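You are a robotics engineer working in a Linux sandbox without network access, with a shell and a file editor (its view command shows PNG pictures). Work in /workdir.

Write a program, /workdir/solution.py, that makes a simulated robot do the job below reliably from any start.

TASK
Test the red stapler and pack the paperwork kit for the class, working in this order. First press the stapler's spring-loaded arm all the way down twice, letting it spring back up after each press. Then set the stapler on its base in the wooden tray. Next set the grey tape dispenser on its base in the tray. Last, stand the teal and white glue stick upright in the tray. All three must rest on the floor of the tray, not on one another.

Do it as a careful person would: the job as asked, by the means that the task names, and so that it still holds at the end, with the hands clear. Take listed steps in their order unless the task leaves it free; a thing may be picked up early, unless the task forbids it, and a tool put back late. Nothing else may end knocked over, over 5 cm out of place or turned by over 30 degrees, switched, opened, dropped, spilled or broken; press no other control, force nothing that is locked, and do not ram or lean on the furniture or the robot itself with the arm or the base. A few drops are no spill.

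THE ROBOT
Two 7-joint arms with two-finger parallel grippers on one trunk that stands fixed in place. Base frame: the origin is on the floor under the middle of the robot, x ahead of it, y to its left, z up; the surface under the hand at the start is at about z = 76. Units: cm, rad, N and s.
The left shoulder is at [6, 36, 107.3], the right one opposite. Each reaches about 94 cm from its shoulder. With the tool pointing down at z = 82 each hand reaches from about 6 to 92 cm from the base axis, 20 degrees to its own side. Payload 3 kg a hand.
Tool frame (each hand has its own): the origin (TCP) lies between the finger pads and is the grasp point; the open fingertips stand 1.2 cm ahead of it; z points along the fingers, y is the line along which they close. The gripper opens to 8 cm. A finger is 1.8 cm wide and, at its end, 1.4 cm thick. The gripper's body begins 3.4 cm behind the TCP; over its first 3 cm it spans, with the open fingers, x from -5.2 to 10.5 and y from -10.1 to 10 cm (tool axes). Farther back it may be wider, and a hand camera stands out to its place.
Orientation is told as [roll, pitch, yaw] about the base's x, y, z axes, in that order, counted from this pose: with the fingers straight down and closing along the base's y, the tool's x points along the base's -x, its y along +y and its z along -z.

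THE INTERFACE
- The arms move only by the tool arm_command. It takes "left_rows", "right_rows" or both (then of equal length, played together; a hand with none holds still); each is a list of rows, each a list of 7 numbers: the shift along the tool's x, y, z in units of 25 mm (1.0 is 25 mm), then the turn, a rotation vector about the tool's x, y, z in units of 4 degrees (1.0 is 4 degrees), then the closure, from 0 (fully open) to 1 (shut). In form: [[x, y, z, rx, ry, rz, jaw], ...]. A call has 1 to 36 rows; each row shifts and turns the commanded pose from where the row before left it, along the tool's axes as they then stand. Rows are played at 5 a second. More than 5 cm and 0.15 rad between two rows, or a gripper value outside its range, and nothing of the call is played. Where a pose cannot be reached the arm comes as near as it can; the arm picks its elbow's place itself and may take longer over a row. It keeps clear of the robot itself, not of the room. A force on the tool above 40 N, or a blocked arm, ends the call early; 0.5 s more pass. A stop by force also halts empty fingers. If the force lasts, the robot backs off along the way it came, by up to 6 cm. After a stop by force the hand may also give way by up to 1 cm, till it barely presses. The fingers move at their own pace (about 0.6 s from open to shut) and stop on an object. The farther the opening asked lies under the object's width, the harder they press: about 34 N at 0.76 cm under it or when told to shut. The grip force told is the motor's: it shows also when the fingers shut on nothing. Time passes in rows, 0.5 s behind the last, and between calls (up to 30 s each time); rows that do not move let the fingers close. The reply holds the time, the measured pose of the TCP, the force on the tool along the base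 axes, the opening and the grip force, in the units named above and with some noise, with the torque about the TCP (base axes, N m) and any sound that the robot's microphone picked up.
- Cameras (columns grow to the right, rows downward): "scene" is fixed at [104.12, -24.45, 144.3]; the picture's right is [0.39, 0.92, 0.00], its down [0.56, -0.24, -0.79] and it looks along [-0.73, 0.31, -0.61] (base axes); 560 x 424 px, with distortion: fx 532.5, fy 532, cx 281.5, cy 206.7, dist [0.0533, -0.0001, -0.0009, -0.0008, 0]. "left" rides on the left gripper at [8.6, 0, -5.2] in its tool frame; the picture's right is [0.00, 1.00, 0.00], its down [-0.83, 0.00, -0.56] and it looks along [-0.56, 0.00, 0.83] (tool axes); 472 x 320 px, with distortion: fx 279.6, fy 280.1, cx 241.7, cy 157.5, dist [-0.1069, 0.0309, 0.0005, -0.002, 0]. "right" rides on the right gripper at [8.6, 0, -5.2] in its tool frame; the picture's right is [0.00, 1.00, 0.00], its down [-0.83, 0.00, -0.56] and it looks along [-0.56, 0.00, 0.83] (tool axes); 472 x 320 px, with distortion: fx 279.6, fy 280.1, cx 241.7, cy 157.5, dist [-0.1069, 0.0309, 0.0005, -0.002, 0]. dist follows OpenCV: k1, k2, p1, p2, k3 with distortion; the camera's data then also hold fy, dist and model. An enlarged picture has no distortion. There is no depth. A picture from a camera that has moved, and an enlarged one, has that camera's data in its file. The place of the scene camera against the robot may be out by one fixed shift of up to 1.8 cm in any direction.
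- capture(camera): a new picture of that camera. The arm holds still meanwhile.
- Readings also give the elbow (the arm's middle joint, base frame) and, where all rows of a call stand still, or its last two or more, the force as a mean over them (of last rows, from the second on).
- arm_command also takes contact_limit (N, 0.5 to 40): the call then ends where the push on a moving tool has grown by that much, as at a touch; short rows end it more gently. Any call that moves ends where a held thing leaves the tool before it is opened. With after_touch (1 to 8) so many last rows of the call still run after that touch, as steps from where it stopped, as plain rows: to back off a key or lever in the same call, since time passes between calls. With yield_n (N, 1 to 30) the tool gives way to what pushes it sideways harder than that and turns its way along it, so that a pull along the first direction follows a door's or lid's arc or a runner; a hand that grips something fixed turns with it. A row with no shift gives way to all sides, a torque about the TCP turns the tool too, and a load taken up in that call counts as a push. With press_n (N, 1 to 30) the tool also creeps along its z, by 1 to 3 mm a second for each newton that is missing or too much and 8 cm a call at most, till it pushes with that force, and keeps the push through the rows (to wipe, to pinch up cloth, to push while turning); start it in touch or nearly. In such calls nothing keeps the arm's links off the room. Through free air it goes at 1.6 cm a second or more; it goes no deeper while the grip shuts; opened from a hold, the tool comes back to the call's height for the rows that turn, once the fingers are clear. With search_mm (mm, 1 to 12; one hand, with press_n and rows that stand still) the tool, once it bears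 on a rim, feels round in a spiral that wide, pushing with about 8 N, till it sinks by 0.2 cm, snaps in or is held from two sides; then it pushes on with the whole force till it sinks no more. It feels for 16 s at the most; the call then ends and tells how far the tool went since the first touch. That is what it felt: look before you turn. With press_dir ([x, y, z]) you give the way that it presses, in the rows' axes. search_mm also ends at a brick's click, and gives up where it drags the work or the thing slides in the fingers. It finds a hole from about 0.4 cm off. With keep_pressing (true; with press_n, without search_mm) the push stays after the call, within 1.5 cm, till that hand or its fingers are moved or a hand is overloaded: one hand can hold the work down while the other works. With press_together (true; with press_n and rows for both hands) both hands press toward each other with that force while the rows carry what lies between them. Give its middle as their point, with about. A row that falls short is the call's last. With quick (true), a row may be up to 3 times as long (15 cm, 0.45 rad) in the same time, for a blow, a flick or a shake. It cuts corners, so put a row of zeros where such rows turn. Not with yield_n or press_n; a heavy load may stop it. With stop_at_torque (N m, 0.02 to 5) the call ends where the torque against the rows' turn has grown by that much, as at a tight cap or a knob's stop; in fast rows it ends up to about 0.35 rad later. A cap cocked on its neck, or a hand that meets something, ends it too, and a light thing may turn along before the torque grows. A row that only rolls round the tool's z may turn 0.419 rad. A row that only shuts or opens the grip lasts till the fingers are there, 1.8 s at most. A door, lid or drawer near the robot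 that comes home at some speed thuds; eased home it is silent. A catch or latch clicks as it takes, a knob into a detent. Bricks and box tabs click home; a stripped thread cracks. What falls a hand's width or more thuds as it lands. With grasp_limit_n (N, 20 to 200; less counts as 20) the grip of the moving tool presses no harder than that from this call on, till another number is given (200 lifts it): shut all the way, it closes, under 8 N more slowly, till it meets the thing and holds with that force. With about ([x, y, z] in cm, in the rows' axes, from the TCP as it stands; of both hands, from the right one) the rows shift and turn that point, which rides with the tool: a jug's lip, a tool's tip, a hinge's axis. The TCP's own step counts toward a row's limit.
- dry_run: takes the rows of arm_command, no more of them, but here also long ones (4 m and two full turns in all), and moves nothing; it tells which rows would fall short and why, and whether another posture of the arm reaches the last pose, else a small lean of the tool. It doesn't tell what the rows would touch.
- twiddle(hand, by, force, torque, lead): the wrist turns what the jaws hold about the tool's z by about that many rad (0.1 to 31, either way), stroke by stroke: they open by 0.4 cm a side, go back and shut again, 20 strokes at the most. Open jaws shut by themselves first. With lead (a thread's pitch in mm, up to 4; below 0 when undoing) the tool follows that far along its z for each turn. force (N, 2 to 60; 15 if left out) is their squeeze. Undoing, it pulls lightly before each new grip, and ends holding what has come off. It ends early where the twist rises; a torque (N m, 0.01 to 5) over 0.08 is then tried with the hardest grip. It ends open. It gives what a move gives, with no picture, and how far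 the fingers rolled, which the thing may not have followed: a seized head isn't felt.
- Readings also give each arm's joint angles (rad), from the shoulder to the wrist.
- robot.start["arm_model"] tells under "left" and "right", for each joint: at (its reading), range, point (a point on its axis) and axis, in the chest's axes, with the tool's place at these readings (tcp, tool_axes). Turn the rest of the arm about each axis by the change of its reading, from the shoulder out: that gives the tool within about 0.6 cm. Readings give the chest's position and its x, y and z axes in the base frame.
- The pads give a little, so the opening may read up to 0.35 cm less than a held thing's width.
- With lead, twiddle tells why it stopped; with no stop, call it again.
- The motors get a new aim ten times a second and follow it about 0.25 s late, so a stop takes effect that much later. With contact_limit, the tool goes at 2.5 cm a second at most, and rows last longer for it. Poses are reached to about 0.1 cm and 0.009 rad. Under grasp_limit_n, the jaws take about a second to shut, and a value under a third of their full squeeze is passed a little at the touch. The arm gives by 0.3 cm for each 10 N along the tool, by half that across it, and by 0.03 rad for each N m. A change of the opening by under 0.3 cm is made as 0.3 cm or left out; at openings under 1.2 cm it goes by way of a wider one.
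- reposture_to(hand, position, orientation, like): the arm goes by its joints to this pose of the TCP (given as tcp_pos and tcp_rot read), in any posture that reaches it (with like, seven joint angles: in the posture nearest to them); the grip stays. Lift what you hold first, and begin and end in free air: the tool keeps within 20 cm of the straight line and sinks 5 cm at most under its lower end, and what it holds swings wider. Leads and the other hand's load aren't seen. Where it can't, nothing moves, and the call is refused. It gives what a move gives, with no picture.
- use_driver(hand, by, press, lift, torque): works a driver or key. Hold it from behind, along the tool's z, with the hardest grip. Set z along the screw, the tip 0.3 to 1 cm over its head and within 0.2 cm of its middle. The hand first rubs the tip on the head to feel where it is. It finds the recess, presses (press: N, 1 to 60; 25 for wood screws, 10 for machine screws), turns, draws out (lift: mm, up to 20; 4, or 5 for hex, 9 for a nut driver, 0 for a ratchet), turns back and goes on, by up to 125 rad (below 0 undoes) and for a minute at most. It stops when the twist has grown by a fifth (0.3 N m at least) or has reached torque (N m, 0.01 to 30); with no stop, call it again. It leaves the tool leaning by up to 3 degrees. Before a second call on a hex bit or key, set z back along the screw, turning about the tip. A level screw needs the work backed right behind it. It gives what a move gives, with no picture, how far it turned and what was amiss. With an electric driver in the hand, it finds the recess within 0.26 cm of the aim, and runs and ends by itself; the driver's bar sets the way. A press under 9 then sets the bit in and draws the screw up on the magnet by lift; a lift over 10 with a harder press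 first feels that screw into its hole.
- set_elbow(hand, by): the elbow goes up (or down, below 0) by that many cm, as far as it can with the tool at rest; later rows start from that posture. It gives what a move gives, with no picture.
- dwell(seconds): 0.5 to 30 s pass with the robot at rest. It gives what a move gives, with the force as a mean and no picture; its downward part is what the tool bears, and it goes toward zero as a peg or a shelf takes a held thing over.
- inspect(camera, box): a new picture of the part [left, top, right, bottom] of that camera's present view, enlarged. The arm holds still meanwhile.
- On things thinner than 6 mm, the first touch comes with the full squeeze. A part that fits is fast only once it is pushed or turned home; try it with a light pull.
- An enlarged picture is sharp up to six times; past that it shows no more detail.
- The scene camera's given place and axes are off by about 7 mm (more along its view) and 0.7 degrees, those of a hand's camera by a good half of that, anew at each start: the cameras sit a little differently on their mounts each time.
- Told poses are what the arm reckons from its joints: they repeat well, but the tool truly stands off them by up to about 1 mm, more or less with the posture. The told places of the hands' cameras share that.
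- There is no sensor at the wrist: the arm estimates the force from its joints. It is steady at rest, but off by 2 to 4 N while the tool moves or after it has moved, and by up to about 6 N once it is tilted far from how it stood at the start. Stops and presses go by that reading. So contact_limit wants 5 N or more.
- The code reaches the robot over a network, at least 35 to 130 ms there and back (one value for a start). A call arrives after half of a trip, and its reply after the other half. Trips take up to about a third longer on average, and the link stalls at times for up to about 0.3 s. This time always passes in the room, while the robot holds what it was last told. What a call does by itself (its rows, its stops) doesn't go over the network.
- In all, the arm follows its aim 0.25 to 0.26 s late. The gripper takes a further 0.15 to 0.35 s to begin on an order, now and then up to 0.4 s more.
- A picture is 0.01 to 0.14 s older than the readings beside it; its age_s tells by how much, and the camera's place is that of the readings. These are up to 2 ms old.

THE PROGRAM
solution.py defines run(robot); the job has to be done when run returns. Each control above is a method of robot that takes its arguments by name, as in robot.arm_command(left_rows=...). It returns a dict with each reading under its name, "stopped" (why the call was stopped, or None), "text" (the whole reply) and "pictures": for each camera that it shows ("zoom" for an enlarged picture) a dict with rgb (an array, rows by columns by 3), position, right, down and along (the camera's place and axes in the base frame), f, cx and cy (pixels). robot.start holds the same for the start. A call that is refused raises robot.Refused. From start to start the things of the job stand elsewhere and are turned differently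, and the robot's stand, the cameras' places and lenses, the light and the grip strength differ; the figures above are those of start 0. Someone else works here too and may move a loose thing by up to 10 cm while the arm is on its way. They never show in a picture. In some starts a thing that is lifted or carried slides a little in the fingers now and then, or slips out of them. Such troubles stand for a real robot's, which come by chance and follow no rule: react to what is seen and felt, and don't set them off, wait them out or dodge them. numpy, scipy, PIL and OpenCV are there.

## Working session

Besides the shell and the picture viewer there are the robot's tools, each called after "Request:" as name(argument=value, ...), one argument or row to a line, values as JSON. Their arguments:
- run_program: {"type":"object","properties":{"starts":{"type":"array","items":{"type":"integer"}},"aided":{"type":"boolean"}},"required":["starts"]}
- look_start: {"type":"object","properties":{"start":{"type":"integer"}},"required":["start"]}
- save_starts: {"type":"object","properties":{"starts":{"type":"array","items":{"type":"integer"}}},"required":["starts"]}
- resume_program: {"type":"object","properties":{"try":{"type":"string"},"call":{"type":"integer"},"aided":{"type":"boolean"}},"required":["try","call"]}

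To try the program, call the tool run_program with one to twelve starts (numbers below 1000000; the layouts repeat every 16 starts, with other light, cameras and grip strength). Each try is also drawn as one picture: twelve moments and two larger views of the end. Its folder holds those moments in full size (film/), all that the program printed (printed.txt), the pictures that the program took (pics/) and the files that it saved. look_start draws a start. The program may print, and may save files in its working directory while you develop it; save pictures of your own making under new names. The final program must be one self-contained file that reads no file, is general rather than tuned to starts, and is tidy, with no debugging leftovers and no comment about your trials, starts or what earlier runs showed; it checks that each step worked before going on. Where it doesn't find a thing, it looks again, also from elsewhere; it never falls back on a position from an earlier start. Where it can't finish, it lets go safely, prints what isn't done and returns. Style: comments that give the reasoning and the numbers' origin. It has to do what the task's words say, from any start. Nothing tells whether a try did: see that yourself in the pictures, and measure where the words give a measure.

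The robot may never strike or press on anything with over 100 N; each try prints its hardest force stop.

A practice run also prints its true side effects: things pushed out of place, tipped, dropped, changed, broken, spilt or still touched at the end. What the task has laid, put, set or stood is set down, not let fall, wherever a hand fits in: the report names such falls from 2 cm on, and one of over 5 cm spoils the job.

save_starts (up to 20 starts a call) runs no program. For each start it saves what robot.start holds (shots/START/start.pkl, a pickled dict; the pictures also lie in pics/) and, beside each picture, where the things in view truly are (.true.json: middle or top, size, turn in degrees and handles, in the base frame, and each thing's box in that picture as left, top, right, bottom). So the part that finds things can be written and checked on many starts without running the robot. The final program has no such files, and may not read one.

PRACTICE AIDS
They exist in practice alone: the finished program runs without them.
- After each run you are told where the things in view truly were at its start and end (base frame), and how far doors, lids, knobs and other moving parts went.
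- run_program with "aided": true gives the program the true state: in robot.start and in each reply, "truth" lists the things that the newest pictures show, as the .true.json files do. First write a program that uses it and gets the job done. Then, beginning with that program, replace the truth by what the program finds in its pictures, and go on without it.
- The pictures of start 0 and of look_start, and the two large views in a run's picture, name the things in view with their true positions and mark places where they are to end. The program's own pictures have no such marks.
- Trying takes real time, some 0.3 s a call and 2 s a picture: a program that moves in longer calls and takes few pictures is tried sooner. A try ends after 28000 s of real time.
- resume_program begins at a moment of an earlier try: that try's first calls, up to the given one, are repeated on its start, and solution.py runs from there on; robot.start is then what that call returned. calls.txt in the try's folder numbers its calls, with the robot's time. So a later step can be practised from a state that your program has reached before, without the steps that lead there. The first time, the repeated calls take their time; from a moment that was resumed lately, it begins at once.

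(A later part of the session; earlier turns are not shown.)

```bash
cd /workdir && sed -n 1,460p solution.py
```

```text
"""Test the red stapler, then pack it, the tape dispenser and the glue stick into the wooden tray.

Each thing is found in the hand cameras' pictures by fitting the outline of its coloured part to that
colour's edges. Every step is looked at or felt before the next one begins. A step that went wrong
raises a Setback; the things are then looked for again and the step is planned anew.

Lengths are in cm and angles in rad, in the base frame unless said otherwise.
"""
import contextlib
import copy
import itertools
import math
from collections import namedtuple
from dataclasses import dataclass

import cv2
import numpy as np
from scipy.optimize import least_squares
from scipy.spatial.transform import Rotation

# ---------------------------------------------------------------- geometry

TABLE = 76.0                                # height of the work top, from the robot's description
UP = np.array([0.0, 0.0, 1.0])
Pose = namedtuple("Pose", "p R")


def turn(vector):
    return cv2.Rodrigues(np.asarray(vector, float))[0]


def wrap(angle):
    return (angle + math.pi) % (2 * math.pi) - math.pi


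def apply(pose, points):
    return pose.p + np.asarray(points, float) @ pose.R.T


def compose(a, b):
    return Pose(apply(a, b.p), a.R @ b.R)


def inverse(pose):
    return Pose(-pose.p @ pose.R, pose.R.T)


def standing(x, y, yaw, z=TABLE):
    return Pose(np.array([x, y, z], float), turn([0, 0, yaw]))


def heading(pose):
    return math.atan2(pose.R[1, 0], pose.R[0, 0])


def tilt(pose):
    return math.acos(np.clip(pose.R[2, 2], -1, 1))


def box(xs, ys, zs):
    return np.array(list(itertools.product(xs, ys, zs)), float)


def circle(radius, count=20):
    angles = (np.arange(count) + 0.5) * 2 * math.pi / count
    return radius * np.c_[np.cos(angles), np.sin(angles)]


def extrude(profile, ys):
    return np.array([[x, y, z] for x, z in profile for y in ys])


def finger(opening, side):
    """One finger in the tool frame: 1.8 by 1.4 cm at its end, twice as thick where it joins the body."""
    tip = box((-0.9, 0.9), (opening / 2, opening / 2 + 1.4), (1.2,))
    root = box((-1.1, 1.1), (opening / 2, opening / 2 + 2.8), (-3.4,))
    return np.vstack([tip, root]) * [1, side, 1]


# ---------------------------------------------------------------- the things
# The numbers here are the things' own dimensions; where they stand is found anew each time. A thing's frame
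# has its origin in the middle of its foot, z up and x along its length.


@dataclass(eq=False)
class Thing:
    name: str
    size: tuple                             # length, width and height of the box that holds it
    colour: str
    coloured: list                          # convex parts that have this colour
    plain: list = ()                        # convex parts that may hide it
    grip: tuple = ()                        # where the TCP takes it
    width: float = 0.0                      # the opening of the fingers that hold it there

    def corners(self):
        length, width, height = self.size
        return box((-length / 2, length / 2), (-width / 2, width / 2), (0, height))


# The stapler's red cover as rounded cross-sections (x, half width, underside, top), nose first. Its
# underside is arched, so it takes two convex parts. It is gripped over its middle, where it balances.
COVER = [[[x, side * across * half, low + up * (high - low)]
          for across, up in ((0.85, 0), (1, 0.25), (1, 0.65), (0.65, 0.93), (0, 1)) for side in (-1, 1)]
         for x, half, low, high in ((-6.75, 0.8, 4.5, 5.55), (-6.3, 1.45, 4.45, 5.75), (-5.5, 1.7, 4.3, 5.8),
                                    (-2.5, 1.8, 4.15, 5.8), (0.5, 1.75, 3.65, 5.6), (3.5, 1.75, 3.25, 4.95),
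                                    (6.75, 1.65, 2.5, 4.25), (7.15, 0.9, 2.9, 3.95))]
STAPLER = Thing("stapler", (15.0, 3.8, 6.0), "red", [np.vstack(COVER[:4]), np.vstack(COVER[3:])],
                grip=(0.0, 0.0, 4.0), width=3.55)
HINGE = np.array([5.9, 0.0, 2.4])           # the arm turns about this point ...
STROKE = math.radians(9)                    # ... by this much, which lays it level,
PRESS_AT, PRESSED_TOP = -4.5, 4.45          # and the cover near the nose then stands this high

# The dispenser is as grey as the cloth, so it is told by its yellow roll and the strip that runs to the
# cutter. Its side walls are gripped near the heavy roll, as low as the gripper's body allows.
WALL = [(-4.0, 0.0), (-4.0, 3.1), (2.8, 4.9), (7.0, 3.3), (7.4, 0.0)]
AXLE = np.array([2.8, 4.0])
DISPENSER = Thing("tape dispenser", (15.0, 5.8, 7.2), "tape",
                  [extrude(AXLE + circle(3.05, 32), (-1.05, 1.05)), extrude([(-6.6, 5.55), (2.3, 7.0)], (-1.05, 1.05))],
                  [extrude(profile, side * np.array(ys)) for side in (-1, 1)
                   for profile, ys in ((WALL, (1.7, 2.8)), (AXLE + circle(1.4, 12), (1.05, 2.1)))],
                  grip=(1.2, 0.0, 4.15), width=5.8)

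# The glue stick is told by its teal cap and gripped 2.4 cm under its top, which leaves 1 cm to the body.
CAP, BARREL = (np.array([[x, y, z] for radius, z in rings for x, y in circle(radius)])
               for rings in (((1.17, 5.85), (1.17, 9.3), (1.0, 9.6)), ((1.13, 0.0), (1.13, 5.85))))
GLUE = Thing("glue stick", (2.4, 2.4, 9.7), "teal", [CAP], [BARREL], grip=(0.0, 0.0, 7.3), width=2.4)
LYING = Pose((TABLE + 1.17) * UP, turn([0, math.pi / 2, 0]))        # fallen over, with the cap toward x

TRAY = Thing("tray", (24.0, 17.0, 2.8), "wood",
             [np.array([[*(corner + np.sign(corner) * [x - 1.2, y - 1.2]), z]
                        for x, y, z in ((12.0, 8.55, 2.5), (11.9, 8.4, 0.1)) for corner in circle(1.2, 16)])])
BOARD = 0.6                                 # thickness of the tray's floor and walls
FLOOR = TABLE + BOARD
INSIDE = np.array(TRAY.size[:2]) / 2 - BOARD
KIT = (STAPLER, DISPENSER, GLUE)


def displacement(thing, a, b):
    """How far the thing's farthest point lies between two poses; a glue stick's spin doesn't count."""
    points = np.outer((0, thing.size[2]), UP) if thing is GLUE else thing.corners()
    return np.linalg.norm(apply(a, points) - apply(b, points), axis=1).max()


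def is_lying(pose):
    return tilt(pose) > 0.7


def within_walls(points, tray, slack):
    return (abs(apply(inverse(tray), points)[..., :2]) < INSIDE + slack).all()


def pressed_down(pose):
    """The pose in which the stapler's cover would show with the arm all the way down."""
    swing = turn([0, -STROKE, 0])
    return compose(pose, Pose(HINGE - swing @ HINGE, swing))


# ---------------------------------------------------------------- pictures
# Colours are told in the plane (log R/G, log G/B), where shade and exposure drop out. For each: its hue
# and the half width of its hue range (degrees), and how far from grey it counts in full.
COLOURS = {"red": (3, 14, 0.75), "tape": (82, 16, 0.3), "wood": (50, 15, 0.42), "teal": (182, 16, 0.42)}


class View:
    """A hand camera's picture, freed of its lens distortion, with the place it was taken from."""

    def __init__(self, picture, hand, tool, opening):
        self.hand, self.tool, self.opening = hand, tool, opening
        rgb = np.ascontiguousarray(picture["rgb"])
        lens = np.array([[picture["f"], 0, picture["cx"]],
                         [0, picture.get("fy", picture["f"]), picture["cy"]], [0, 0, 1]])
        margin = 16                         # straightening pushes the corners out by about this many pixels
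        self.lens = lens + [[0, 0, margin], [0, 0, margin], [0, 0, 0]]
        self.size = (rgb.shape[1] + 2 * margin, rgb.shape[0] + 2 * margin)
        distortion = np.array(picture.get("dist", [0.0] * 5), float)
        u, v = cv2.initUndistortRectifyMap(lens, distortion, None, self.lens, self.size, cv2.CV_32FC1)
        self.rgb = cv2.remap(rgb, u, v, cv2.INTER_LINEAR, borderMode=cv2.BORDER_REPLICATE).astype(np.float32)
        self.inside = ((u >= 0) & (u <= rgb.shape[1] - 1) & (v >= 0) & (v <= rgb.shape[0] - 1)).astype(np.uint8)
        axes = np.array([picture[key] for key in ("right", "down", "along")], float).T
        self.told = Pose(np.array(picture["position"], float), Rotation.from_matrix(axes).as_matrix())
        self.maps = {}
        white = np.maximum(cv2.blur(self.rgb, (5, 5)).max(axis=(0, 1)), 215)    # it drifts with the exposure
        self.glare = (self.rgb > 0.96 * white)[..., :2].all(2).astype(np.uint8)
        self.remount(np.zeros(6))

    def camera(self, mount):
        """Where the camera is if it sits off its told place by `mount`: a shift and a turn in its own axes."""
        return compose(self.told, Pose(mount[:3], turn(mount[3:])))

    def remount(self, mount):
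        self.position, self.axes = self.camera(mount)
        self.valid = self.inside.copy()
        # With the mount still unknown, the fingers may show some 20 pixels off their place.
        for side in (-1, 1):
            self.hide(apply(self.tool, finger(self.opening, side)), 8 if mount.any() else 25)

    def hide(self, points, margin):
        corners = cv2.convexHull(np.clip(self.project(points), -5000, 5000).astype(np.float32)).astype(np.int32)
        cv2.fillPoly(self.valid, [corners], 0)
        cv2.polylines(self.valid, [corners], True, 0, 2 * margin)

    def without(self, solids):
        """The same view with what these solids cover left out."""
        view = copy.copy(self)
        view.valid = self.valid.copy()
        for points in solids:
            if ((points - self.position) @ self.axes[:, 2]).max() > 0:
                view.hide(points, 3)
        return view

    def colour(self, name):
        """For each pixel, from 0 to 1, how much it has that colour."""
        if not self.maps:
            smooth = cv2.GaussianBlur(self.rgb, (0, 0), 0.8)
            # The 8 keeps the grain of black pixels from looking colourful. The second term undoes the
            # camera's soft clipping near white, which would turn the hue.
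            level = np.log(smooth + 8) - np.log(1 - (np.minimum(smooth, 250) / 256) ** 5) / 5
            chroma = level[..., :2] - level[..., 1:]
            # The cloth is grey, so the densest cluster near neutral is the cast of light and camera.
            usable = (smooth.max(2) < 245) & (smooth.min(2) > 25) & (self.valid > 0)
            samples, cast = chroma[usable][::9], np.zeros(2)
            for radius in (0.2, 0.14, 0.1, 0.08):
                near = samples[np.linalg.norm(samples - cast, axis=1) < radius]
                if len(near) > 100:
                    cast = np.median(near, axis=0)
            a, b = np.moveaxis(chroma - cast, 2, 0)
            # Sunlight and glints wash colours out, so less is asked of pixels near white.
            washed = np.interp(smooth.min(2), (70, 190), (1.0, 0.45))
            for key, (hue, spread, full) in COLOURS.items():
                c, s = math.cos(math.radians(hue)), math.sin(math.radians(hue))
                tint, off = np.maximum(a * c + b * s, 0), abs(b * c - a * s)
                gate = 0.5 + (tint * math.tan(math.radians(spread)) + 0.01 - off) / (0.14 * tint + 0.01)
                amount = 1.4 * tint / (full * washed) - 0.4
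                self.maps[key] = (np.clip(gate, 0, 1) * np.clip(amount, 0, 1)).astype(np.float32)
        return self.maps[name]

    def project(self, points, camera=None):
        position, axes = camera or (self.position, self.axes)
        q = (points - position) @ axes
        return q[..., :2] / np.maximum(q[..., 2:], 0.3) * np.diag(self.lens)[:2] + self.lens[:2, 2]

    def on_table(self, pixels, camera):
        rays = np.c_[pixels, np.ones(len(pixels))] @ np.linalg.inv(self.lens).T @ camera.R.T
        return camera.p + rays * ((TABLE - camera.p[2]) / rays[:, 2:])

    def from_above(self, image, z, corner, shape, cell):
        """The image laid on the level plane z (columns along x from `corner`, rows along y), and what is seen."""
        plane = np.array([[cell, 0, corner[0]], [0, cell, corner[1]], [0, 0, z]]) - np.outer(self.position, UP)
        warp = self.lens @ self.axes.T @ plane
        flags = cv2.INTER_LINEAR | cv2.WARP_INVERSE_MAP
        seen = cv2.warpPerspective(self.valid.astype(np.float32), warp, shape, flags=flags) > 0.99
        seen &= warp[2, 0] * np.arange(shape[0]) + warp[2, 1] * np.arange(shape[1])[:, None] + warp[2, 2] > 1
        return cv2.warpPerspective(image, warp, shape, flags=flags), seen


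def sample(image, pixels):
    pixels = pixels.astype(np.float32)
    return cv2.remap(image, pixels[..., 0], pixels[..., 1], cv2.INTER_LINEAR)


def vertex(before, peak, after):
    """Where the parabola through three samples has its top, in samples from the middle one."""
    return np.clip(0.5 * (after - before) / np.maximum(2 * peak - before - after, 1e-9), -0.5, 0.5)


# ---------------------------------------------------------------- the cameras' mounts
# The told place of a hand camera is off by some 4 mm and 0.4 degrees, too much for a dispenser that has
# 1.1 cm of room between the fingers. The error follows from two facts: a spot on the table is the same
# spot in every view, and the fingers are where the tool is.

PAD_CORNER = np.array([0.9, 0.97, -0.43])   # where a dark pad meets its white finger, from the pad's middle


def table_matches(views):
    """Patches of the table top that two views both show, as (view, pixels, other view, its pixels)."""
    corner, cell, shape = np.array([35.0, -55.0]), 0.15, (470, 730)
    half, reach = 10, 14                    # in cells: a patch is 3 cm wide and is sought 2 cm around
    far = half + reach
    flat = []
    for view in views:
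        grey, seen = view.from_above(np.log(view.rgb.mean(2) + 12), TABLE, corner, shape, cell)
        detail = cv2.GaussianBlur(grey, (0, 0), 1.0) - cv2.GaussianBlur(grey, (0, 0), 4.0)
        seen = cv2.erode(seen.astype(np.uint8), np.ones((2 * half + 9,) * 2, np.uint8), borderValue=0)
        seen[:far] = seen[-far:] = seen[:, :far] = seen[:, -far:] = 0
        flat.append((detail, seen))
    matches = []
    for i, j in itertools.combinations(range(len(views)), 2):
        (a, seen_a), (b, seen_b) = flat[i], flat[j]
        spots = cv2.goodFeaturesToTrack(a, 150, 0.001, 9, mask=seen_a & seen_b, blockSize=9)
        pairs = []
        for x, y in ([] if spots is None else spots.reshape(-1, 2).astype(int)):
            score = cv2.matchTemplate(b[y - far:y + far + 1, x - far:x + far + 1],
                                      a[y - half:y + half + 1, x - half:x + half + 1], cv2.TM_CCOEFF_NORMED)
            _, best, _, (u, v) = cv2.minMaxLoc(score)
            if best > 0.7 and 0 < u < 2 * reach and 0 < v < 2 * reach:
                du, dv = vertex(*score[v, u - 1:u + 2]), vertex(*score[v - 1:v + 2, u])
                pairs.append([[x, y], [x + u - reach + du, y + v - reach + dv]])
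        if pairs:
            points = np.dstack([corner + cell * np.array(pairs), np.full((len(pairs), 2), TABLE)])
            matches.append((views[i], views[i].project(points[:, 0]), views[j], views[j].project(points[:, 1])))
    return matches


def pad_corners(views):
    """Where one hand's camera shows the corner of each pad, as (view, point, pixel)."""
    view, cell = views[0], 0.03
    # The fingers stand still in the picture, so the mean of the views blurs only what is behind them.
    level = np.mean([np.log(each.rgb.mean(2) + 8) for each in views], axis=0).astype(np.float32)
    # The pattern is a step from dark to bright along the two edges that meet there: one upright, one slanted.
    out, down = np.meshgrid(*[np.arange(-50, 51) * cell] * 2)
    slant = (down + out) / math.sqrt(2)
    pattern = (np.sign(out) * (abs(out) < 0.2) * (down < -0.1) * (down > -1.35)
               + np.sign(slant.round(6)) * (abs(slant) < 0.2) * (down - out > 0.15) * (down - out < 1.5))
    out, down = np.meshgrid(*[np.arange(-90, 91) * cell] * 2)
    found = []
    for side in (-1, 1):
        corner = (PAD_CORNER + [0, view.opening / 2, 0]) * [1, side, 1]
        pixels = view.project(apply(view.tool, corner + np.dstack([0 * out, side * out, -down])))
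        face = sample(level, np.clip(pixels, 0, np.array(view.size) - 1))
        score = cv2.matchTemplate(face, (pattern - pattern.mean()).astype(np.float32), cv2.TM_CCORR)
        _, best, _, (u, v) = cv2.minMaxLoc(score / (pattern > 0).sum())
        if best > 0.4:                      # white against black gives about 1
            found.append((view, apply(view.tool, corner), pixels[v + 50, u + 50]))
    return found


def calibrate(views):
    """The mount of each hand's camera, from views of the table taken with the fingers open."""
    own = {hand: [view for view in views if view.hand == hand] for hand in ("left", "right")}
    matches, corners = table_matches(views), pad_corners(own["left"]) + pad_corners(own["right"])
    spread = np.tile([0.3] * 3 + [0.006] * 3, 2)        # the stated errors, for each axis

    def mounts(x):
        return dict(zip(own, (x * spread).reshape(2, 6)))

    def gaps(x):
        mount = mounts(x)
        table = [a.on_table(in_a, a.camera(mount[a.hand])) - b.on_table(in_b, b.camera(mount[b.hand]))
                 for a, in_a, b, in_b in matches]
        pads = [(view.project(point, view.camera(mount[view.hand])) - pixel) * 0.03     # cm per pixel there
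                for view, point, pixel in corners]
        return np.vstack([gap[:, :2] for gap in table] + pads + [np.zeros((0, 2))])

    x = np.zeros(12)
    noise = np.full((len(gaps(x)), 1), 0.3)
    noise[len(noise) - len(corners):] = 0.025
    # The shrinking scale weeds out patches that lie above or below the table, and shadows that have moved.
    for scale in (1.0, 0.6, 0.4, 0.25, 0.15, 0.1, 0.1, 0.1):
        weight = 1 / (1 + (gaps(x) ** 2).sum(1, keepdims=True) / scale ** 2) / noise
        x = least_squares(lambda y: np.r_[(gaps(y) * weight).ravel(), y], x, max_nfev=3).x
    return mounts(x)


# ---------------------------------------------------------------- finding the things

# For points on a thing's outline: the way each must move to go outward in the picture, how far off the
# colour's edge is, how sharp that edge is, how much colour lies beyond, the size of a pixel there, and
# the share of the whole outline that the point stands for.
Edges = namedtuple("Edges", "points pull gap strength spill pixel share")
Sighting = namedtuple("Sighting", "score shown pose")
NOTHING = Sighting(0.0, 0.0, None)

# The ways in which a fit may move a thing, as rows of shift and turn, each as large as is to be expected.
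FREE = np.diag([2.0, 2.0, 1.5, 0.25, 0.25, 0.3])
SLIDING = FREE[[0, 1, 5]]
SLIDE = 1.0                                 # a thing may slide this far in the fingers unseen


def hull(view, points):
    """The corners of a convex part's outline in a view, as 3-D points in order."""
    return points[cv2.convexHull(view.project(points).astype(np.float32), returnPoints=False).ravel()]


def silhouette(view, thing, pose):
    """The pixels in which the thing's colour should show: its parts painted from far to near."""
    mask = np.zeros(view.valid.shape, np.uint8)
    parts = [(apply(pose, part), 1) for part in thing.coloured] + [(apply(pose, part), 0) for part in thing.plain]
    for points, value in sorted(parts, key=lambda part: -np.linalg.norm(part[0].mean(0) - view.position)):
        corners = np.clip(view.project(hull(view, points)), -5000, 5000)
        cv2.fillConvexPoly(mask, (corners * 16).round().astype(np.int32), value, cv2.LINE_8, 4)
    return mask


def outline(view, parts, pose):
    """Points at most 4 mm apart round the parts, and the outward normal of each in the picture."""
    points, normals = [], []
    for part in parts:
        corners = hull(view, apply(pose, part))
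        sides = np.roll(corners, -1, 0) - corners
        pixels = view.project(corners)
        steps = np.roll(pixels, -1, 0) - pixels
        lengths = np.linalg.norm(sides, axis=1) + 1e-9
        ends = np.cumsum(lengths)
        at = np.arange(0, ends[-1], min(0.4, ends[-1] / 80))
        k = np.searchsorted(ends, at)
        points.append(corners[k] + sides[k] * (1 - (ends[k] - at) / lengths[k])[:, None])
        normals.append(np.c_[steps[k, 1], -steps[k, 0]] / (np.linalg.norm(steps[k], axis=1, keepdims=True) + 1e-9))
    return np.vstack(points), np.vstack(normals)


def view_edges(view, thing, pose, reach):
    """Seeks the colour's edge within `reach` cm to either side of each visible point of the outline."""
    points, normals = outline(view, thing.coloured, pose)
    at = view.project(points)
    across = at[:, None] + normals[:, None] * np.array([[-2.0], [2.0]])
    inner, outer = sample(silhouette(view, thing, pose), across).T
    covered = (inner == outer) & (sample(view.inside, across).min(1) > 0)       # by another of its parts

    pixel = np.maximum((points - view.position) @ view.axes[:, 2], 1.0) / view.lens[0, 0]
    step = np.maximum(reach / pixel / 8, 0.6)
    line = at[:, None] + (normals * step[:, None])[:, None] * np.arange(-12, 13)[:, None]
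    value, valid = sample(view.colour(thing.colour), line), sample(view.valid, line)
    windows = np.lib.stride_tricks.sliding_window_view
    usable = windows(valid, 7, axis=1).min(2)
    drop = windows(value, 7, axis=1) @ np.array([0.2, 0.4, 0.4, 0.0, -0.4, -0.4, -0.2]) * usable
    k = 1 + np.argmax(drop[:, 1:-1] * (1 - 0.4 * np.linspace(-1, 1, 17) ** 2), axis=1)    # near edges first
    before, peak, after = (drop[np.arange(len(k)), k + shift] for shift in (-1, 0, 1))

    slant = ((at - view.lens[:2, 2]) / view.lens[0, 0] * normals).sum(1)
    found = Edges(points, np.c_[normals, -slant] @ view.axes.T, (k - 9 + vertex(before, peak, after)) * step * pixel,
                  np.clip((peak - 0.15) / 0.4, 0, 1), (value * valid)[:, -6:].mean(1), pixel,
                  np.full(len(k), 1 / max((~covered).sum(), 1)))
    telling = (inner > outer) & (usable[:, 9] > 0)
    if thing is DISPENSER:                  # in the sun, the pale tape glares white
        telling &= (sample(view.glare, line[:, 4:11]).max(1) == 0) | (value[:, 4:11].min(1) > 0.3)
    if thing is TRAY:                       # the room's floor has its colour and shows behind the robot's side
        telling &= (found.spill < 0.5) | (found.pull[:, 0] > -0.3)
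    return Edges(*(column[telling] for column in found))


def edges(views, thing, pose, reach):
    return Edges(*map(np.concatenate, zip(*(view_edges(view, thing, pose, reach) for view in views))))


def judge(views, thing, pose):
    """How well the views bear the pose out (1 is perfect), and how many whole outlines' worth they show."""
    found = edges(views, thing, pose, 0.8)
    if len(found.gap) < 8:
        return Sighting(0.0, 0.0, pose)
    value = found.strength * np.exp(-0.5 * (found.gap / np.hypot(0.2, 1.8 * found.pixel)) ** 2)
    if thing is not TRAY:
        value -= found.spill
    weight = 1 / np.maximum(found.pixel, 0.05)
    # The short ends must count as much as the long sides, or a thing shifted lengthwise would pass.
    side = np.round((np.arctan2(found.pull[:, 1], found.pull[:, 0]) - heading(pose)) / (math.pi / 2)) % 4
    sides = [np.average(value[side == k], weights=weight[side == k]) for k in range(4) if (side == k).sum() >= 4]
    inside = np.concatenate([view.colour(thing.colour)[silhouette(view, thing, pose) * view.valid > view.glare]
                             for view in views])
    filled = min(1.0, (inside > 0.3).sum() / max(0.8 * len(inside), 1))         # a fifth may be lost to glints
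    return Sighting(filled * min(np.average(value, weights=weight), np.mean(sides or [0.0])), found.share.sum(), pose)


def fit(views, thing, pose, freedom=SLIDING):
    """Moves the pose till the thing's outline lies on its colour's edges in all the views."""
    moved = np.zeros(len(freedom))
    for reach in (1.5, 1.5, 0.8, 0.8, 0.4, 0.4):
        found = edges(views, thing, pose, reach)
        rows = np.c_[found.pull, np.cross(found.points - pose.p, found.pull)] @ freedom.T
        noise = np.hypot(0.1, 1.5 * found.pixel)        # 1 mm in the shapes, 1.5 pixels in the pictures
        x = np.zeros(len(freedom))
```

View /workdir/runs/023_start204/film.png

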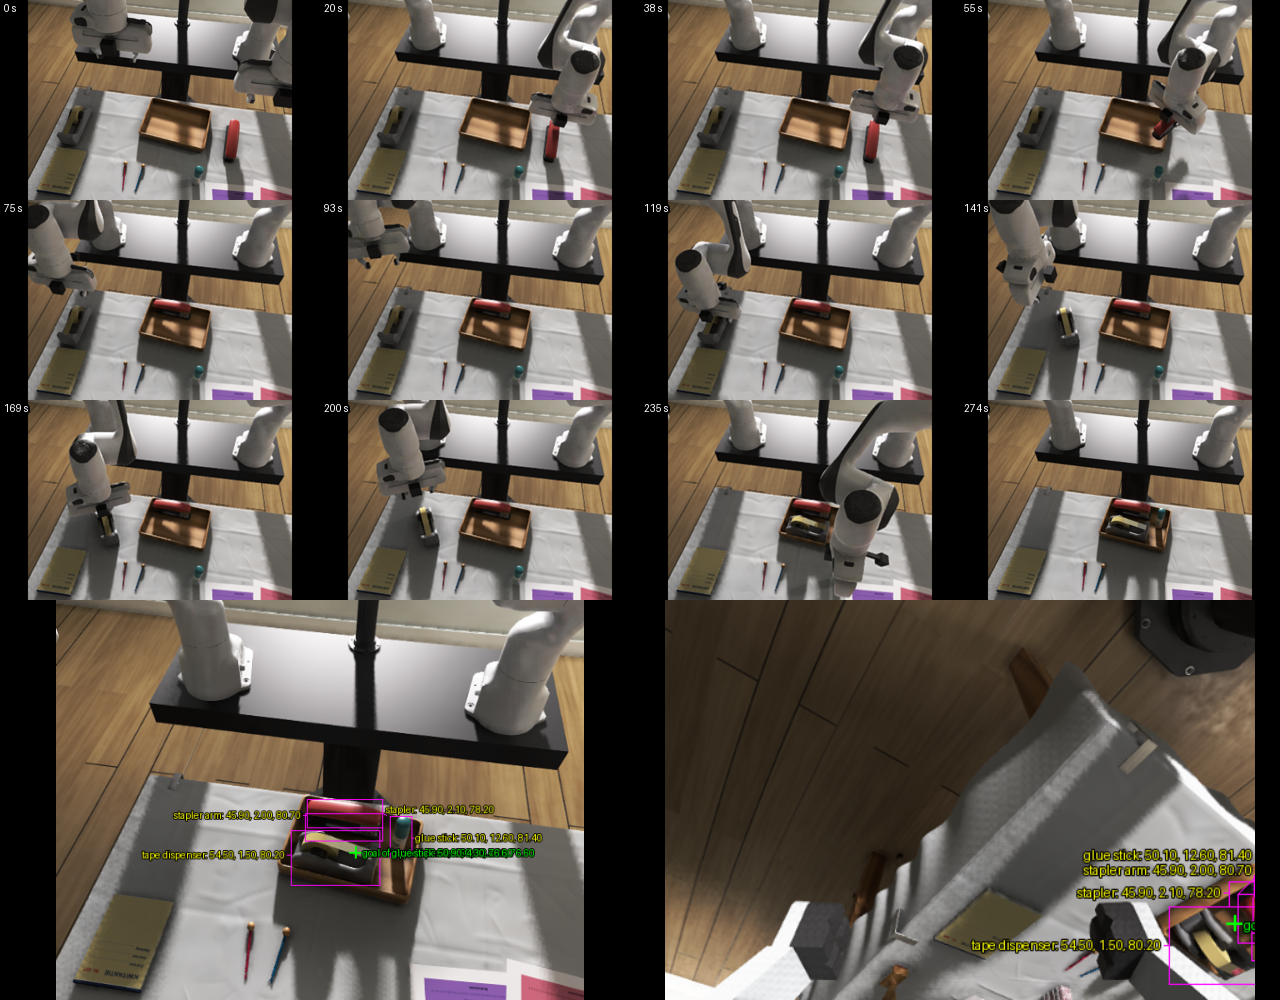

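```bash
cd /workdir && sed -n 460,900p solution.py
```

```text
        x = np.zeros(len(freedom))
        for soften in (3.0, 1.5, 1.0):
            miss = (found.gap - rows @ x) / (np.maximum(noise, reach / 4) * soften)
            weight = found.strength / (3 * noise * (1 + miss ** 2)) ** 2        # neighbours err together: 3
            x = np.linalg.solve(rows.T @ (rows * weight[:, None]) + np.eye(len(x)),
                                rows.T @ (found.gap * weight) - moved)
        moved += x
        pose = Pose(pose.p + x @ freedom[:, :3], turn(x @ freedom[:, 3:]) @ pose.R)
    return judge(views, thing, pose)


def guesses(views, thing, rest):
    """Rough poses for a thing that rests like `rest`: where a patch of its colour has its size, from above."""
    points = apply(rest, np.vstack(thing.coloured))
    low, high = points.min(0), points.max(0)
    middle, (length, width, _) = (low + high) / 2, high - low
    corner, cell, shape = np.array([30.0, -75.0]), 0.5, (150, 300)              # all that the hands can reach
    layers = [view.from_above(view.colour(thing.colour), high[2] - 1.2, corner, shape, cell) for view in views]
    heat = sum(layer * seen for layer, seen in layers) / (sum(seen for _, seen in layers) + 0.3)
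    radius = math.ceil((math.hypot(length, width) / 2 + 2) / cell)
    x, y = np.meshgrid(*[np.arange(-radius, radius + 1) * cell] * 2)
    is_round = abs(length - width) < 0.5
    yaws = np.radians([0] if is_round else range(0, 180, 10))
    scores = []
    for yaw in yaws:
        out = np.maximum(abs(x * math.cos(yaw) + y * math.sin(yaw)) - length / 2,
                         abs(y * math.cos(yaw) - x * math.sin(yaw)) - width / 2)
        patch, band = out <= 0, (out > 0.5) & (out < 2)
        scores.append(cv2.filter2D(heat, -1, patch / patch.sum() - band / band.sum(), borderType=cv2.BORDER_CONSTANT))
    best, which = np.max(scores, axis=0), np.argmax(scores, axis=0)
    for _ in range(4):
        _, score, _, (u, v) = cv2.minMaxLoc(best)
        if score < 0.1:
            return
        cv2.circle(best, (u, v), round(max(4, 0.7 * width) / cell), 0, -1)
        for flip in (0,) if is_round or thing is TRAY else (0, math.pi):
            place = standing(*(corner + cell * np.array([u, v])), yaws[which[v, u]] + flip, 0.0)
            yield compose(place, Pose(rest.p - middle * [1, 1, 0], rest.R))


def barrel_contrast(views, pose):
    """How much brighter it is inside than outside the outline of the glue stick's white barrel."""
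    steps = []
    for view in views:
        points, normals = outline(view, [BARREL], pose)
        across = view.project(points)[:, None] + normals[:, None] * np.array([[-3.0], [3.0]])
        inner, outer = sample(np.log(view.rgb.min(2) + 8), across).T
        steps += list(np.clip(inner - outer, -0.4, 0.4) * sample(view.valid, across).min(1))
    return np.mean(steps)


def merit(sighting):
    """A lookalike at the rim of one picture must not beat a thing that several pictures show."""
    return sighting.score * min(sighting.shown / 1.5, 1.0)


def supported(pose, tray):
    """The pose on the table, or raised onto the tray's floor if it lies within the walls."""
    return Pose(pose.p + BOARD * UP * within_walls(pose.p, tray, 0.0), pose.R)


def locate(views, thing, poses):
    """The best sighting of a thing anywhere in the views, given the poses last known."""
    starts = list(guesses(views, thing, standing(0, 0, 0)))
    if thing in poses:
        starts.append(standing(*poses[thing].p[:2], heading(poses[thing])))
    if thing is TRAY:
        views = [view.without(points for points, _ in obstacles(poses, TRAY)) for view in views]
    else:
        starts = [supported(pose, poses[TRAY]) for pose in starts]
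    sightings = sorted((fit(views, thing, pose) for pose in starts), key=merit, reverse=True)
    if thing is TRAY or thing not in poses or merit(sightings[0]) > 0.8:
        return sightings[0] if sightings else NOTHING
    return locate_fallen(views, thing, poses, sightings)


def locate_fallen(views, thing, poses, sightings):
    """A thing that has slipped may lie on its side or rest askew on the tray's rim, not far from where it fell."""
    if thing is GLUE:
        starts = [supported(pose, poses[TRAY]) for pose in guesses(views, thing, LYING)
                  if np.linalg.norm(pose.p - poses[thing].p) < 35]
        sightings = sorted(sightings + [fit(views, thing, pose) for pose in starts], key=merit, reverse=True)
    best = sightings[0]
    starts = [Pose(each.pose.p + lift * UP, each.pose.R) for each in sightings[:3] for lift in (0.0, 1.8)]
    askew = max((fit(views, thing, fit(views, thing, pose, FREE).pose, FREE) for pose in starts), key=merit)
    # More freedom always fits a little better. It has to fit far better where there is nothing to lean on.
    margin = 0.1 if clearance(solids(thing, best.pose), obstacles(poses, thing)) < 0.3 else 0.25
    if merit(askew) > merit(best) + margin and displacement(thing, askew.pose, best.pose) > 1.2:
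        best = askew
    if thing is GLUE and is_lying(best.pose):
        # The cap looks alike from both ends, so the barrel must tell which way round it lies.
        reverse = compose(best.pose, Pose((CAP[:, 2].min() + CAP[:, 2].max()) * UP, turn([math.pi, 0, 0])))
        best = best._replace(pose=max((best.pose, reverse), key=lambda pose: barrel_contrast(views, pose)))
    return best


def locate_held(view, thing, hold):
    """Where a held thing has slid to, or None if the view shows no clear slide from `hold` (in the tool frame)."""
    pose = compose(view.tool, hold)
    # Between the pads it can slide two ways and pivot, but hardly move across them. Only the stapler's long
    # cover shows a pivot: the roll and the cap look the same either way.
    x, y, z = view.tool.R.T
    freedom = np.array([[*0.7 * x, 0, 0, 0], [*1.5 * z, 0, 0, 0], [*0.15 * y, 0, 0, 0],
                        [*0.12 * np.cross(y, pose.p - view.tool.p), *0.12 * y]])
    shifts = [(0.0, 0.0), (1.2, 0.0), (2.4, 0.0), (1.2, -0.25), (1.2, 0.25)]
    if thing is not STAPLER:
        freedom, shifts = freedom[:3], shifts[:3]
    starts = [compose(view.tool, compose(Pose(-slide * UP @ view.tool.R, turn([0, pivot, 0])), hold))
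              for slide, pivot in shifts]
    sightings = [fit([view], thing, pose, 0.2 * freedom)] + [fit([view], thing, start, freedom) for start in starts]
    # One close view tells the depth poorly, so a slide must explain it clearly better than no slide does.
    best = max(sightings, key=lambda each: each.score - 0.15 * (displacement(thing, each.pose, pose) > SLIDE))
    return best.pose if best.score > 0.7 and displacement(thing, best.pose, pose) > SLIDE else None


# ---------------------------------------------------------------- the arms
# An aim is [x, y, z, yaw, pitch] of the TCP. The fingers always close along a level line; a pitch below
# zero leans them forward. The yaw is not wrapped, so that a straight way between two aims never winds
# the wrist through its stop.

SIDES = {"left": 1, "right": -1}
TOOL_DOWN = np.diag([-1.0, 1.0, -1.0])      # the tool's axes with the fingers straight down
CAMERA, CAMERA_LOOKS = np.array([8.6, 0.0, -5.2]), np.array([-0.56, 0.0, 0.83])     # in the tool frame
OPEN = 8.0
TOUCH = 7.0                                 # N; the force reading wanders by up to 4 N while the arm moves


class Setback(Exception):
    """A step did not go as planned."""


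def shoulder(hand):
    return np.array([6.0, 36.0 * SIDES[hand], 107.3])


def easy_yaw(hand, point):
    """The yaw in the middle of the wrist's range: 45 degrees inward of the arm's own bearing."""
    x, y = point[:2] - shoulder(hand)[:2]
    return math.atan2(y, x) - SIDES[hand] * math.pi / 4


def tool_pose(aim):
    return Pose(aim[:3], turn([0, 0, aim[3]]) @ turn([0, aim[4], 0]) @ TOOL_DOWN)


def aim_for(hand, pose):
    """The aim that comes nearest to a pose of the tool."""
    yaw, easy = math.atan2(-pose.R[0, 1], pose.R[1, 1]), easy_yaw(hand, pose.p)
    fingers = pose.R[:, 2] @ turn([0, 0, yaw])
    return np.r_[pose.p, easy + wrap(yaw - easy), math.atan2(-fingers[0], -fingers[2])]


def raised(aim, height):
    return aim + np.r_[height * UP, 0, 0]


def backed(aim, back, aside=0.0):
    """The aim drawn back along the fingers, and shifted toward the camera's side."""
    return np.r_[apply(tool_pose(aim), [aside, 0, -back]), aim[3:]]


def effort(hand, aim):
    """Near 0 for an easy aim; grows toward the limits of the arm, and is endless beyond them."""
    # From the arm model: the wrist lies 20.7 cm behind the TCP and 8.8 cm toward the arm, it gets 71.9 cm
    # from the shoulder, and the last joint turns 2.87 rad either way.
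    pose = tool_pose(aim)
    to_shoulder = (shoulder(hand) - pose.p) @ pose.R + [0, 0, 20.7]
    reach = math.hypot(math.hypot(*to_shoulder[:2]) - 8.8, to_shoulder[2])
    twist = abs(aim[3] - easy_yaw(hand, aim))
    if reach > 70.5 or twist > 2.6 or abs(aim[4]) > 1.25:       # leaning farther, the wrist would hit the table
        return math.inf
    across = max(0.0, -SIDES[hand] * aim[1]) / 40
    return (reach / 70.5) ** 2 + (reach / 70.5) ** 20 + (twist / 2.6) ** 4 + 2 * aim[4] ** 2 + across


class Arms:
    """Moves the hands by absolute aims, works the fingers and takes the pictures."""

    def __init__(self, robot):
        self.robot, self.readings = robot, dict(robot.start)
        self.closure = dict.fromkeys(SIDES, 0.0)
        self.mounts = dict.fromkeys(SIDES, np.zeros(6))

    def call(self, control, **arguments):
        try:
            reply = getattr(self.robot, control)(**arguments)
        except self.robot.Refused as refusal:
            raise Setback(f"{control} was refused: {refusal}") from refusal
        self.readings.update({key: reply[key] for key in self.readings.keys() & reply.keys()})
        return reply

    def pose(self, hand):
        turned = Rotation.from_euler("xyz", self.readings[hand + "_tcp_rot"]).as_matrix()
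        return Pose(np.array(self.readings[hand + "_tcp_pos"], float), turned @ TOOL_DOWN)

    def aim(self, hand):
        return aim_for(hand, self.pose(hand))

    def opening(self, hand):
        return self.readings[hand + "_width"]

    def still(self, hand, count=1):
        return [[0.0] * 6 + [self.closure[hand]]] * count

    def rows(self, hand, aims, step, swing):
        """Rows of at most `step` cm and `swing` rad that lead straight through the aims."""
        rows, pose, here = [], self.pose(hand), self.aim(hand)
        roll = Rotation.from_matrix(pose.R @ tool_pose(here).R.T).as_rotvec()   # any is taken out on the way
        for there in aims:
            angle = np.linalg.norm(there[3:] - here[3:]) + np.linalg.norm(roll)
            count = max(1, math.ceil(max(np.linalg.norm(there[:3] - here[:3]) / step, angle / swing)))
            for share in np.linspace(0, 1, count + 1)[1:]:
                position, axes = tool_pose(here + share * (there - here))
                after = Pose(position, turn((1 - share) * roll) @ axes)
                change, pose = compose(inverse(pose), after), after
                rotation = Rotation.from_matrix(change.R).as_rotvec(degrees=True)
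                rows.append(np.r_[change.p / 2.5, rotation / 4, self.closure[hand]].tolist())
            here, roll = there, np.zeros(3)
        return rows

    def play(self, rows, **options):
        """Plays each hand's rows, in calls of 36, and tells why they were stopped, if they were."""
        count = max(map(len, rows.values()))
        rows = {hand + "_rows": own + self.still(hand, count - len(own)) for hand, own in rows.items()}
        for first in range(0, count, 36):
            reply = self.call("arm_command", **{key: own[first:first + 36] for key, own in rows.items()}, **options)
            if reply["stopped"]:
                return reply["stopped"]
        return None

    def go(self, hand, aims, step=3.5, swing=0.12):
        """Goes through free air, as near to the aims as the arm can."""
        stopped = self.play({hand: self.rows(hand, aims, step, swing)})
        if stopped:
            raise Setback(stopped)

    def move(self, hand, aim, step=3.5):
        """Goes right to the aim. A second go takes out what a load or an earlier push left over."""
        for _ in range(2):
            self.go(hand, [aim], step)
            miss = abs(self.aim(hand) - aim)
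            if miss[:3].max() < 0.35 and miss[3:].max() < 0.03:
                return
        if miss[:3].max() > 1.0 or miss[3:].max() > 0.1:
            raise Setback(f"the {hand} hand fell short")

    def feel(self, hand, aim, step, **options):
        """Goes slowly toward the aim and tells whether it touched something on the way."""
        stopped = self.play({hand: self.rows(hand, [aim], step, 0.05)}, contact_limit=TOUCH, **options)
        if stopped and "left the tool" in stopped:
            raise Setback(stopped)
        return bool(stopped)

    def can_reach(self, hand, aims):
        reply = self.call("dry_run", **{hand + "_rows": self.rows(hand, aims, 20.0, 0.6)[:36]})
        return not reply.get(f"{hand} hand would fall short")

    def set_fingers(self, hand, opening, **options):
        self.closure[hand] = float(np.clip(1 - opening / OPEN, 0, 1))
        self.play({hand: self.still(hand)}, **options)

    def look(self, hand):
        view = View(self.call("capture", camera=hand)["pictures"][hand], hand, self.pose(hand), self.opening(hand))
        view.remount(self.mounts[hand])
        return view


# ---------------------------------------------------------------- planning
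# There are several ways to do each step: either hand, the camera toward either end, several places in
# the tray. The hand is 20 cm wide and reaches lower than the glue stick's top, so they are ranked by
# the room they leave as well as by the arm's effort.

BODY = box((-5.2, 10.5), (-10.1, 10.1), (-3.4, -12.0))      # the gripper's body in the tool frame
RELEASE = 1.1                               # the fingers open this much wider to let go
WALL_GAP = 1.2                              # room left to the tray's walls, four times the error of 3 mm
Route = namedtuple("Route", "cost way goal slot")


def solids(thing, pose):
    """The boxes that a thing fills, each as (corners, axes)."""
    parts = [thing.corners()]
    if thing is TRAY:
        (x, y), heights = INSIDE, (0, TRAY.size[2])
        parts = [part * [side, side, 1] for side in (-1, 1) for part in (
            box((x, x + BOARD), (-y, y), heights), box((-x - BOARD, x + BOARD), (y, y + BOARD), heights))]
    return [(apply(pose, part), pose.R) for part in parts]


def hand_solids(aim, opening):
    pose = tool_pose(aim)
    return [(apply(pose, part), pose.R) for part in (BODY, finger(opening, -1), finger(opening, 1))]


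def clearance(these, those):
    """The least gap between two sets of solids, measured along their own axes; below 0 they overlap."""
    least = math.inf
    for (a, a_axes), (b, b_axes) in itertools.product(these, those):
        axes = np.hstack([a_axes, b_axes])
        a, b = a @ axes, b @ axes
        least = min(least, np.maximum(a.min(0) - b.max(0), b.min(0) - a.max(0)).max())
    return least


def obstacles(poses, *but):
    return [solid for thing, pose in poses.items() if thing not in but for solid in solids(thing, pose)]


def crowding(these, poses, but):
    """The cost of the gaps to the table and the other things: none from 1.5 cm on, above any effort under 3 mm."""
    gaps = np.array([min(points[:, 2].min() for points, _ in these) - TABLE]
                    + [clearance(these, solids(thing, pose)) for thing, pose in poses.items() if thing is not but])
    return (np.maximum(1.5 - gaps, 0) + 20 * np.maximum(0.3 - gaps, 0)).sum()


def aims_at(thing, pose, point):
    """All (hand, aim) with the TCP at this point of the thing and the fingers closing across it."""
    target = apply(pose, point)
    if thing is not GLUE:
        tools = [Pose(target, pose.R @ turn([0, 0, flip]) @ TOOL_DOWN) for flip in (0, math.pi)]
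    elif not is_lying(pose):
        # It is round, so any yaw will do, and the hand may lean to reach a far one.
        tools = [tool_pose(np.r_[target, yaw, pitch])
                 for yaw in np.radians(range(0, 360, 30)) for pitch in (0, -0.25, 0.25, -0.5, 0.5)]
    else:
        # Standing it up takes a quarter turn, which must begin with as much lean as the hand's body allows:
        # 0.7 with the camera on top, 0.4 with the camera below. The TCP stays so high that the fingertips
        # clear the table by 5 mm. Where the cap is hemmed in, the stick can be moved by its foot first.
        yaw = math.atan2(pose.R[1, 2], pose.R[0, 2])
        leans = [(target, 0.7, 0.85), (target, 0.0, 0.55), (target, -0.4, 0.8), (apply(pose, 2.0 * UP), 0.0, 0.55)]
        tools = [tool_pose(np.r_[spot + lift * UP, yaw + flip, pitch])
                 for flip in (0, math.pi) for spot, pitch, lift in leans]
    return [(hand, aim_for(hand, tool)) for hand in SIDES for tool in tools]


def gape(pose):
    """How wide the fingers open to take a thing. Down at the table, the less room they need the better."""
    return GLUE.width + 2.0 if is_lying(pose) else OPEN


def ranked(choices, poses, thing, opening):
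    """(cost, hand, aim) for the choices within reach, best first."""
    costs = [(effort(hand, aim), hand, aim) for hand, aim in choices]
    return sorted(((cost + crowding(hand_solids(aim, opening), poses, thing), hand, aim)
                   for cost, hand, aim in costs if cost < math.inf), key=lambda choice: choice[0])


def slots(thing, poses):
    """Free places in the tray, as (cost, pose).

    The stapler and the dispenser go into two corners at one end, along the long walls. That leaves 3.6 cm
    between them for a finger, and a strip of 6.5 cm at the other end for the glue stick.
    """
    tray, around = poses[TRAY], obstacles(poses, thing)
    if thing is GLUE:
        spots = itertools.product((-8.3, -4.0, 0.0, 4.0, 8.3), (-4.0, -2.0, 0.0, 2.0, 4.0))
    else:
        x, y = INSIDE - WALL_GAP - np.array(thing.size[:2]) / 2
        spots = itertools.product((-x, x), (-y, y))
    packed = [apply(inverse(tray), poses[other].p) for other in KIT[:KIT.index(thing)]]
    free = []
    for x, y in spots:
        slot = compose(tray, standing(x, y, 0.0, BOARD))
        gap = clearance(solids(thing, slot), around)
        if gap > 0.5:
            staggered = thing is DISPENSER and x * packed[0][0] < 0
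            free.append((5.0 * staggered + (max(0.0, 2.5 - gap) if thing is GLUE else 0.0), slot))
    return sorted(free, key=lambda each: each[0])[:4]


def way_to(start, goal, thing, hold, poses):
    """Aims from above `start` to above `goal`, as low as may be, so that what slips doesn't fall far."""
    # The room over the rim is what a thing can slide and still be held: the glue stick's long cap allows more.
    foot = TABLE + TRAY.size[2] + (3.2 if thing is GLUE else 1.6)
    count = 3 + int(np.linalg.norm(goal[:2] - start[:2]) / 2.5 + abs(goal[3] - start[3]) / 0.2)
    way, around = np.linspace(start, goal, count), obstacles(poses, thing, TRAY)
    for aim in way:
        aim[2] += foot - apply(compose(tool_pose(aim), hold), thing.corners())[:, 2].min()
        while (clearance(solids(thing, compose(tool_pose(aim), hold)), around) < 1.5
               or clearance(hand_solids(aim, thing.width), around) < 0.8):
            aim[2] += 1.0
    heights = np.pad(way[:, 2], 1, "edge")
    way[:, 2] = np.max([heights[:-2], heights[1:-1], heights[2:]], axis=0)      # climb early, come down late
    return way


def routes(hand, start, thing, hold, poses, places):
    """The ways to take a thing, held at `hold` in the tool frame, from the aim `start` to one of the places."""
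    goals = []
    for (cost, slot), spin in itertools.product(places, np.radians(range(0, 360, 30 if thing is GLUE else 180))):
        tool = compose(compose(slot, standing(0, 0, spin, 0.0)), inverse(hold))
        goal = aim_for(hand, tool)
        cost += effort(hand, goal) + 0.2 * abs(goal[3] - start[3]) + 0.01 * np.linalg.norm(goal[:2] - start[:2])
        if cost < math.inf and abs(tool.R[2, 1]) < 0.25:            # the fingers must close along a level line
            goals.append((cost + crowding(hand_solids(goal, thing.width + RELEASE), poses, thing), goal))
    for cost, goal in sorted(goals, key=lambda each: each[0])[:4]:
        way = way_to(start, goal, thing, hold, poses)
        cost += 0.15 * (way[:, 2].max() - goal[2]) + max(effort(hand, aim) for aim in way)
        if cost < math.inf:
            yield Route(cost, way, goal, compose(tool_pose(goal), hold))


def transfers(thing, poses, places):
    """(cost, hand, grasp, route) for the ways to take a thing to one of the places, best first."""
    found, pose = [], poses[thing]
    for cost, hand, grasp in ranked(aims_at(thing, pose, thing.grip), poses, thing, gape(pose))[:12]:
        hold = compose(inverse(tool_pose(grasp)), pose)
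        found += [(cost + route.cost, hand, grasp, route) for route in routes(hand, grasp, thing, hold, poses, places)]
    return sorted(found, key=lambda each: each[0])


def places_for(thing, poses):
    """The thing's slots. The stapler's choice settles the other two, so their cost counts toward it."""
    places = slots(thing, poses)
    if thing is not STAPLER:
        return places
    weighed = []
    for cost, slot in places:
        later = {**poses, STAPLER: slot}
        for other in (DISPENSER, GLUE):
            ways = transfers(other, later, slots(other, later)[:2])
            cost += ways[0][0] if ways else 50.0
            if ways:
                later[other] = ways[0][3].slot
        weighed.append((cost, slot))
    return weighed


def places_for_fallen_glue(poses, spots):
    """Besides the slots, free spots on the table: the leaning hand may not fit at the tray, or where the stick lies.

    It is then first stood on such a spot, or even laid there so that it can be stood up next.
    """
    upright = slots(GLUE, poses) + [(3.0, spot) for spot in spots]
    lying = []
    for spot, yaw in itertools.product(spots, np.radians(range(0, 360, 60))):
        laid = compose(standing(*spot.p[:2], yaw, 0.0), compose(LYING, Pose(-GLUE.size[2] / 2 * UP, np.eye(3))))
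        lying += [(cost + 2.0, laid) for cost, *_ in transfers(GLUE, {**poses, GLUE: laid}, upright)[:1]]
    return upright + lying


# ---------------------------------------------------------------- the job
```

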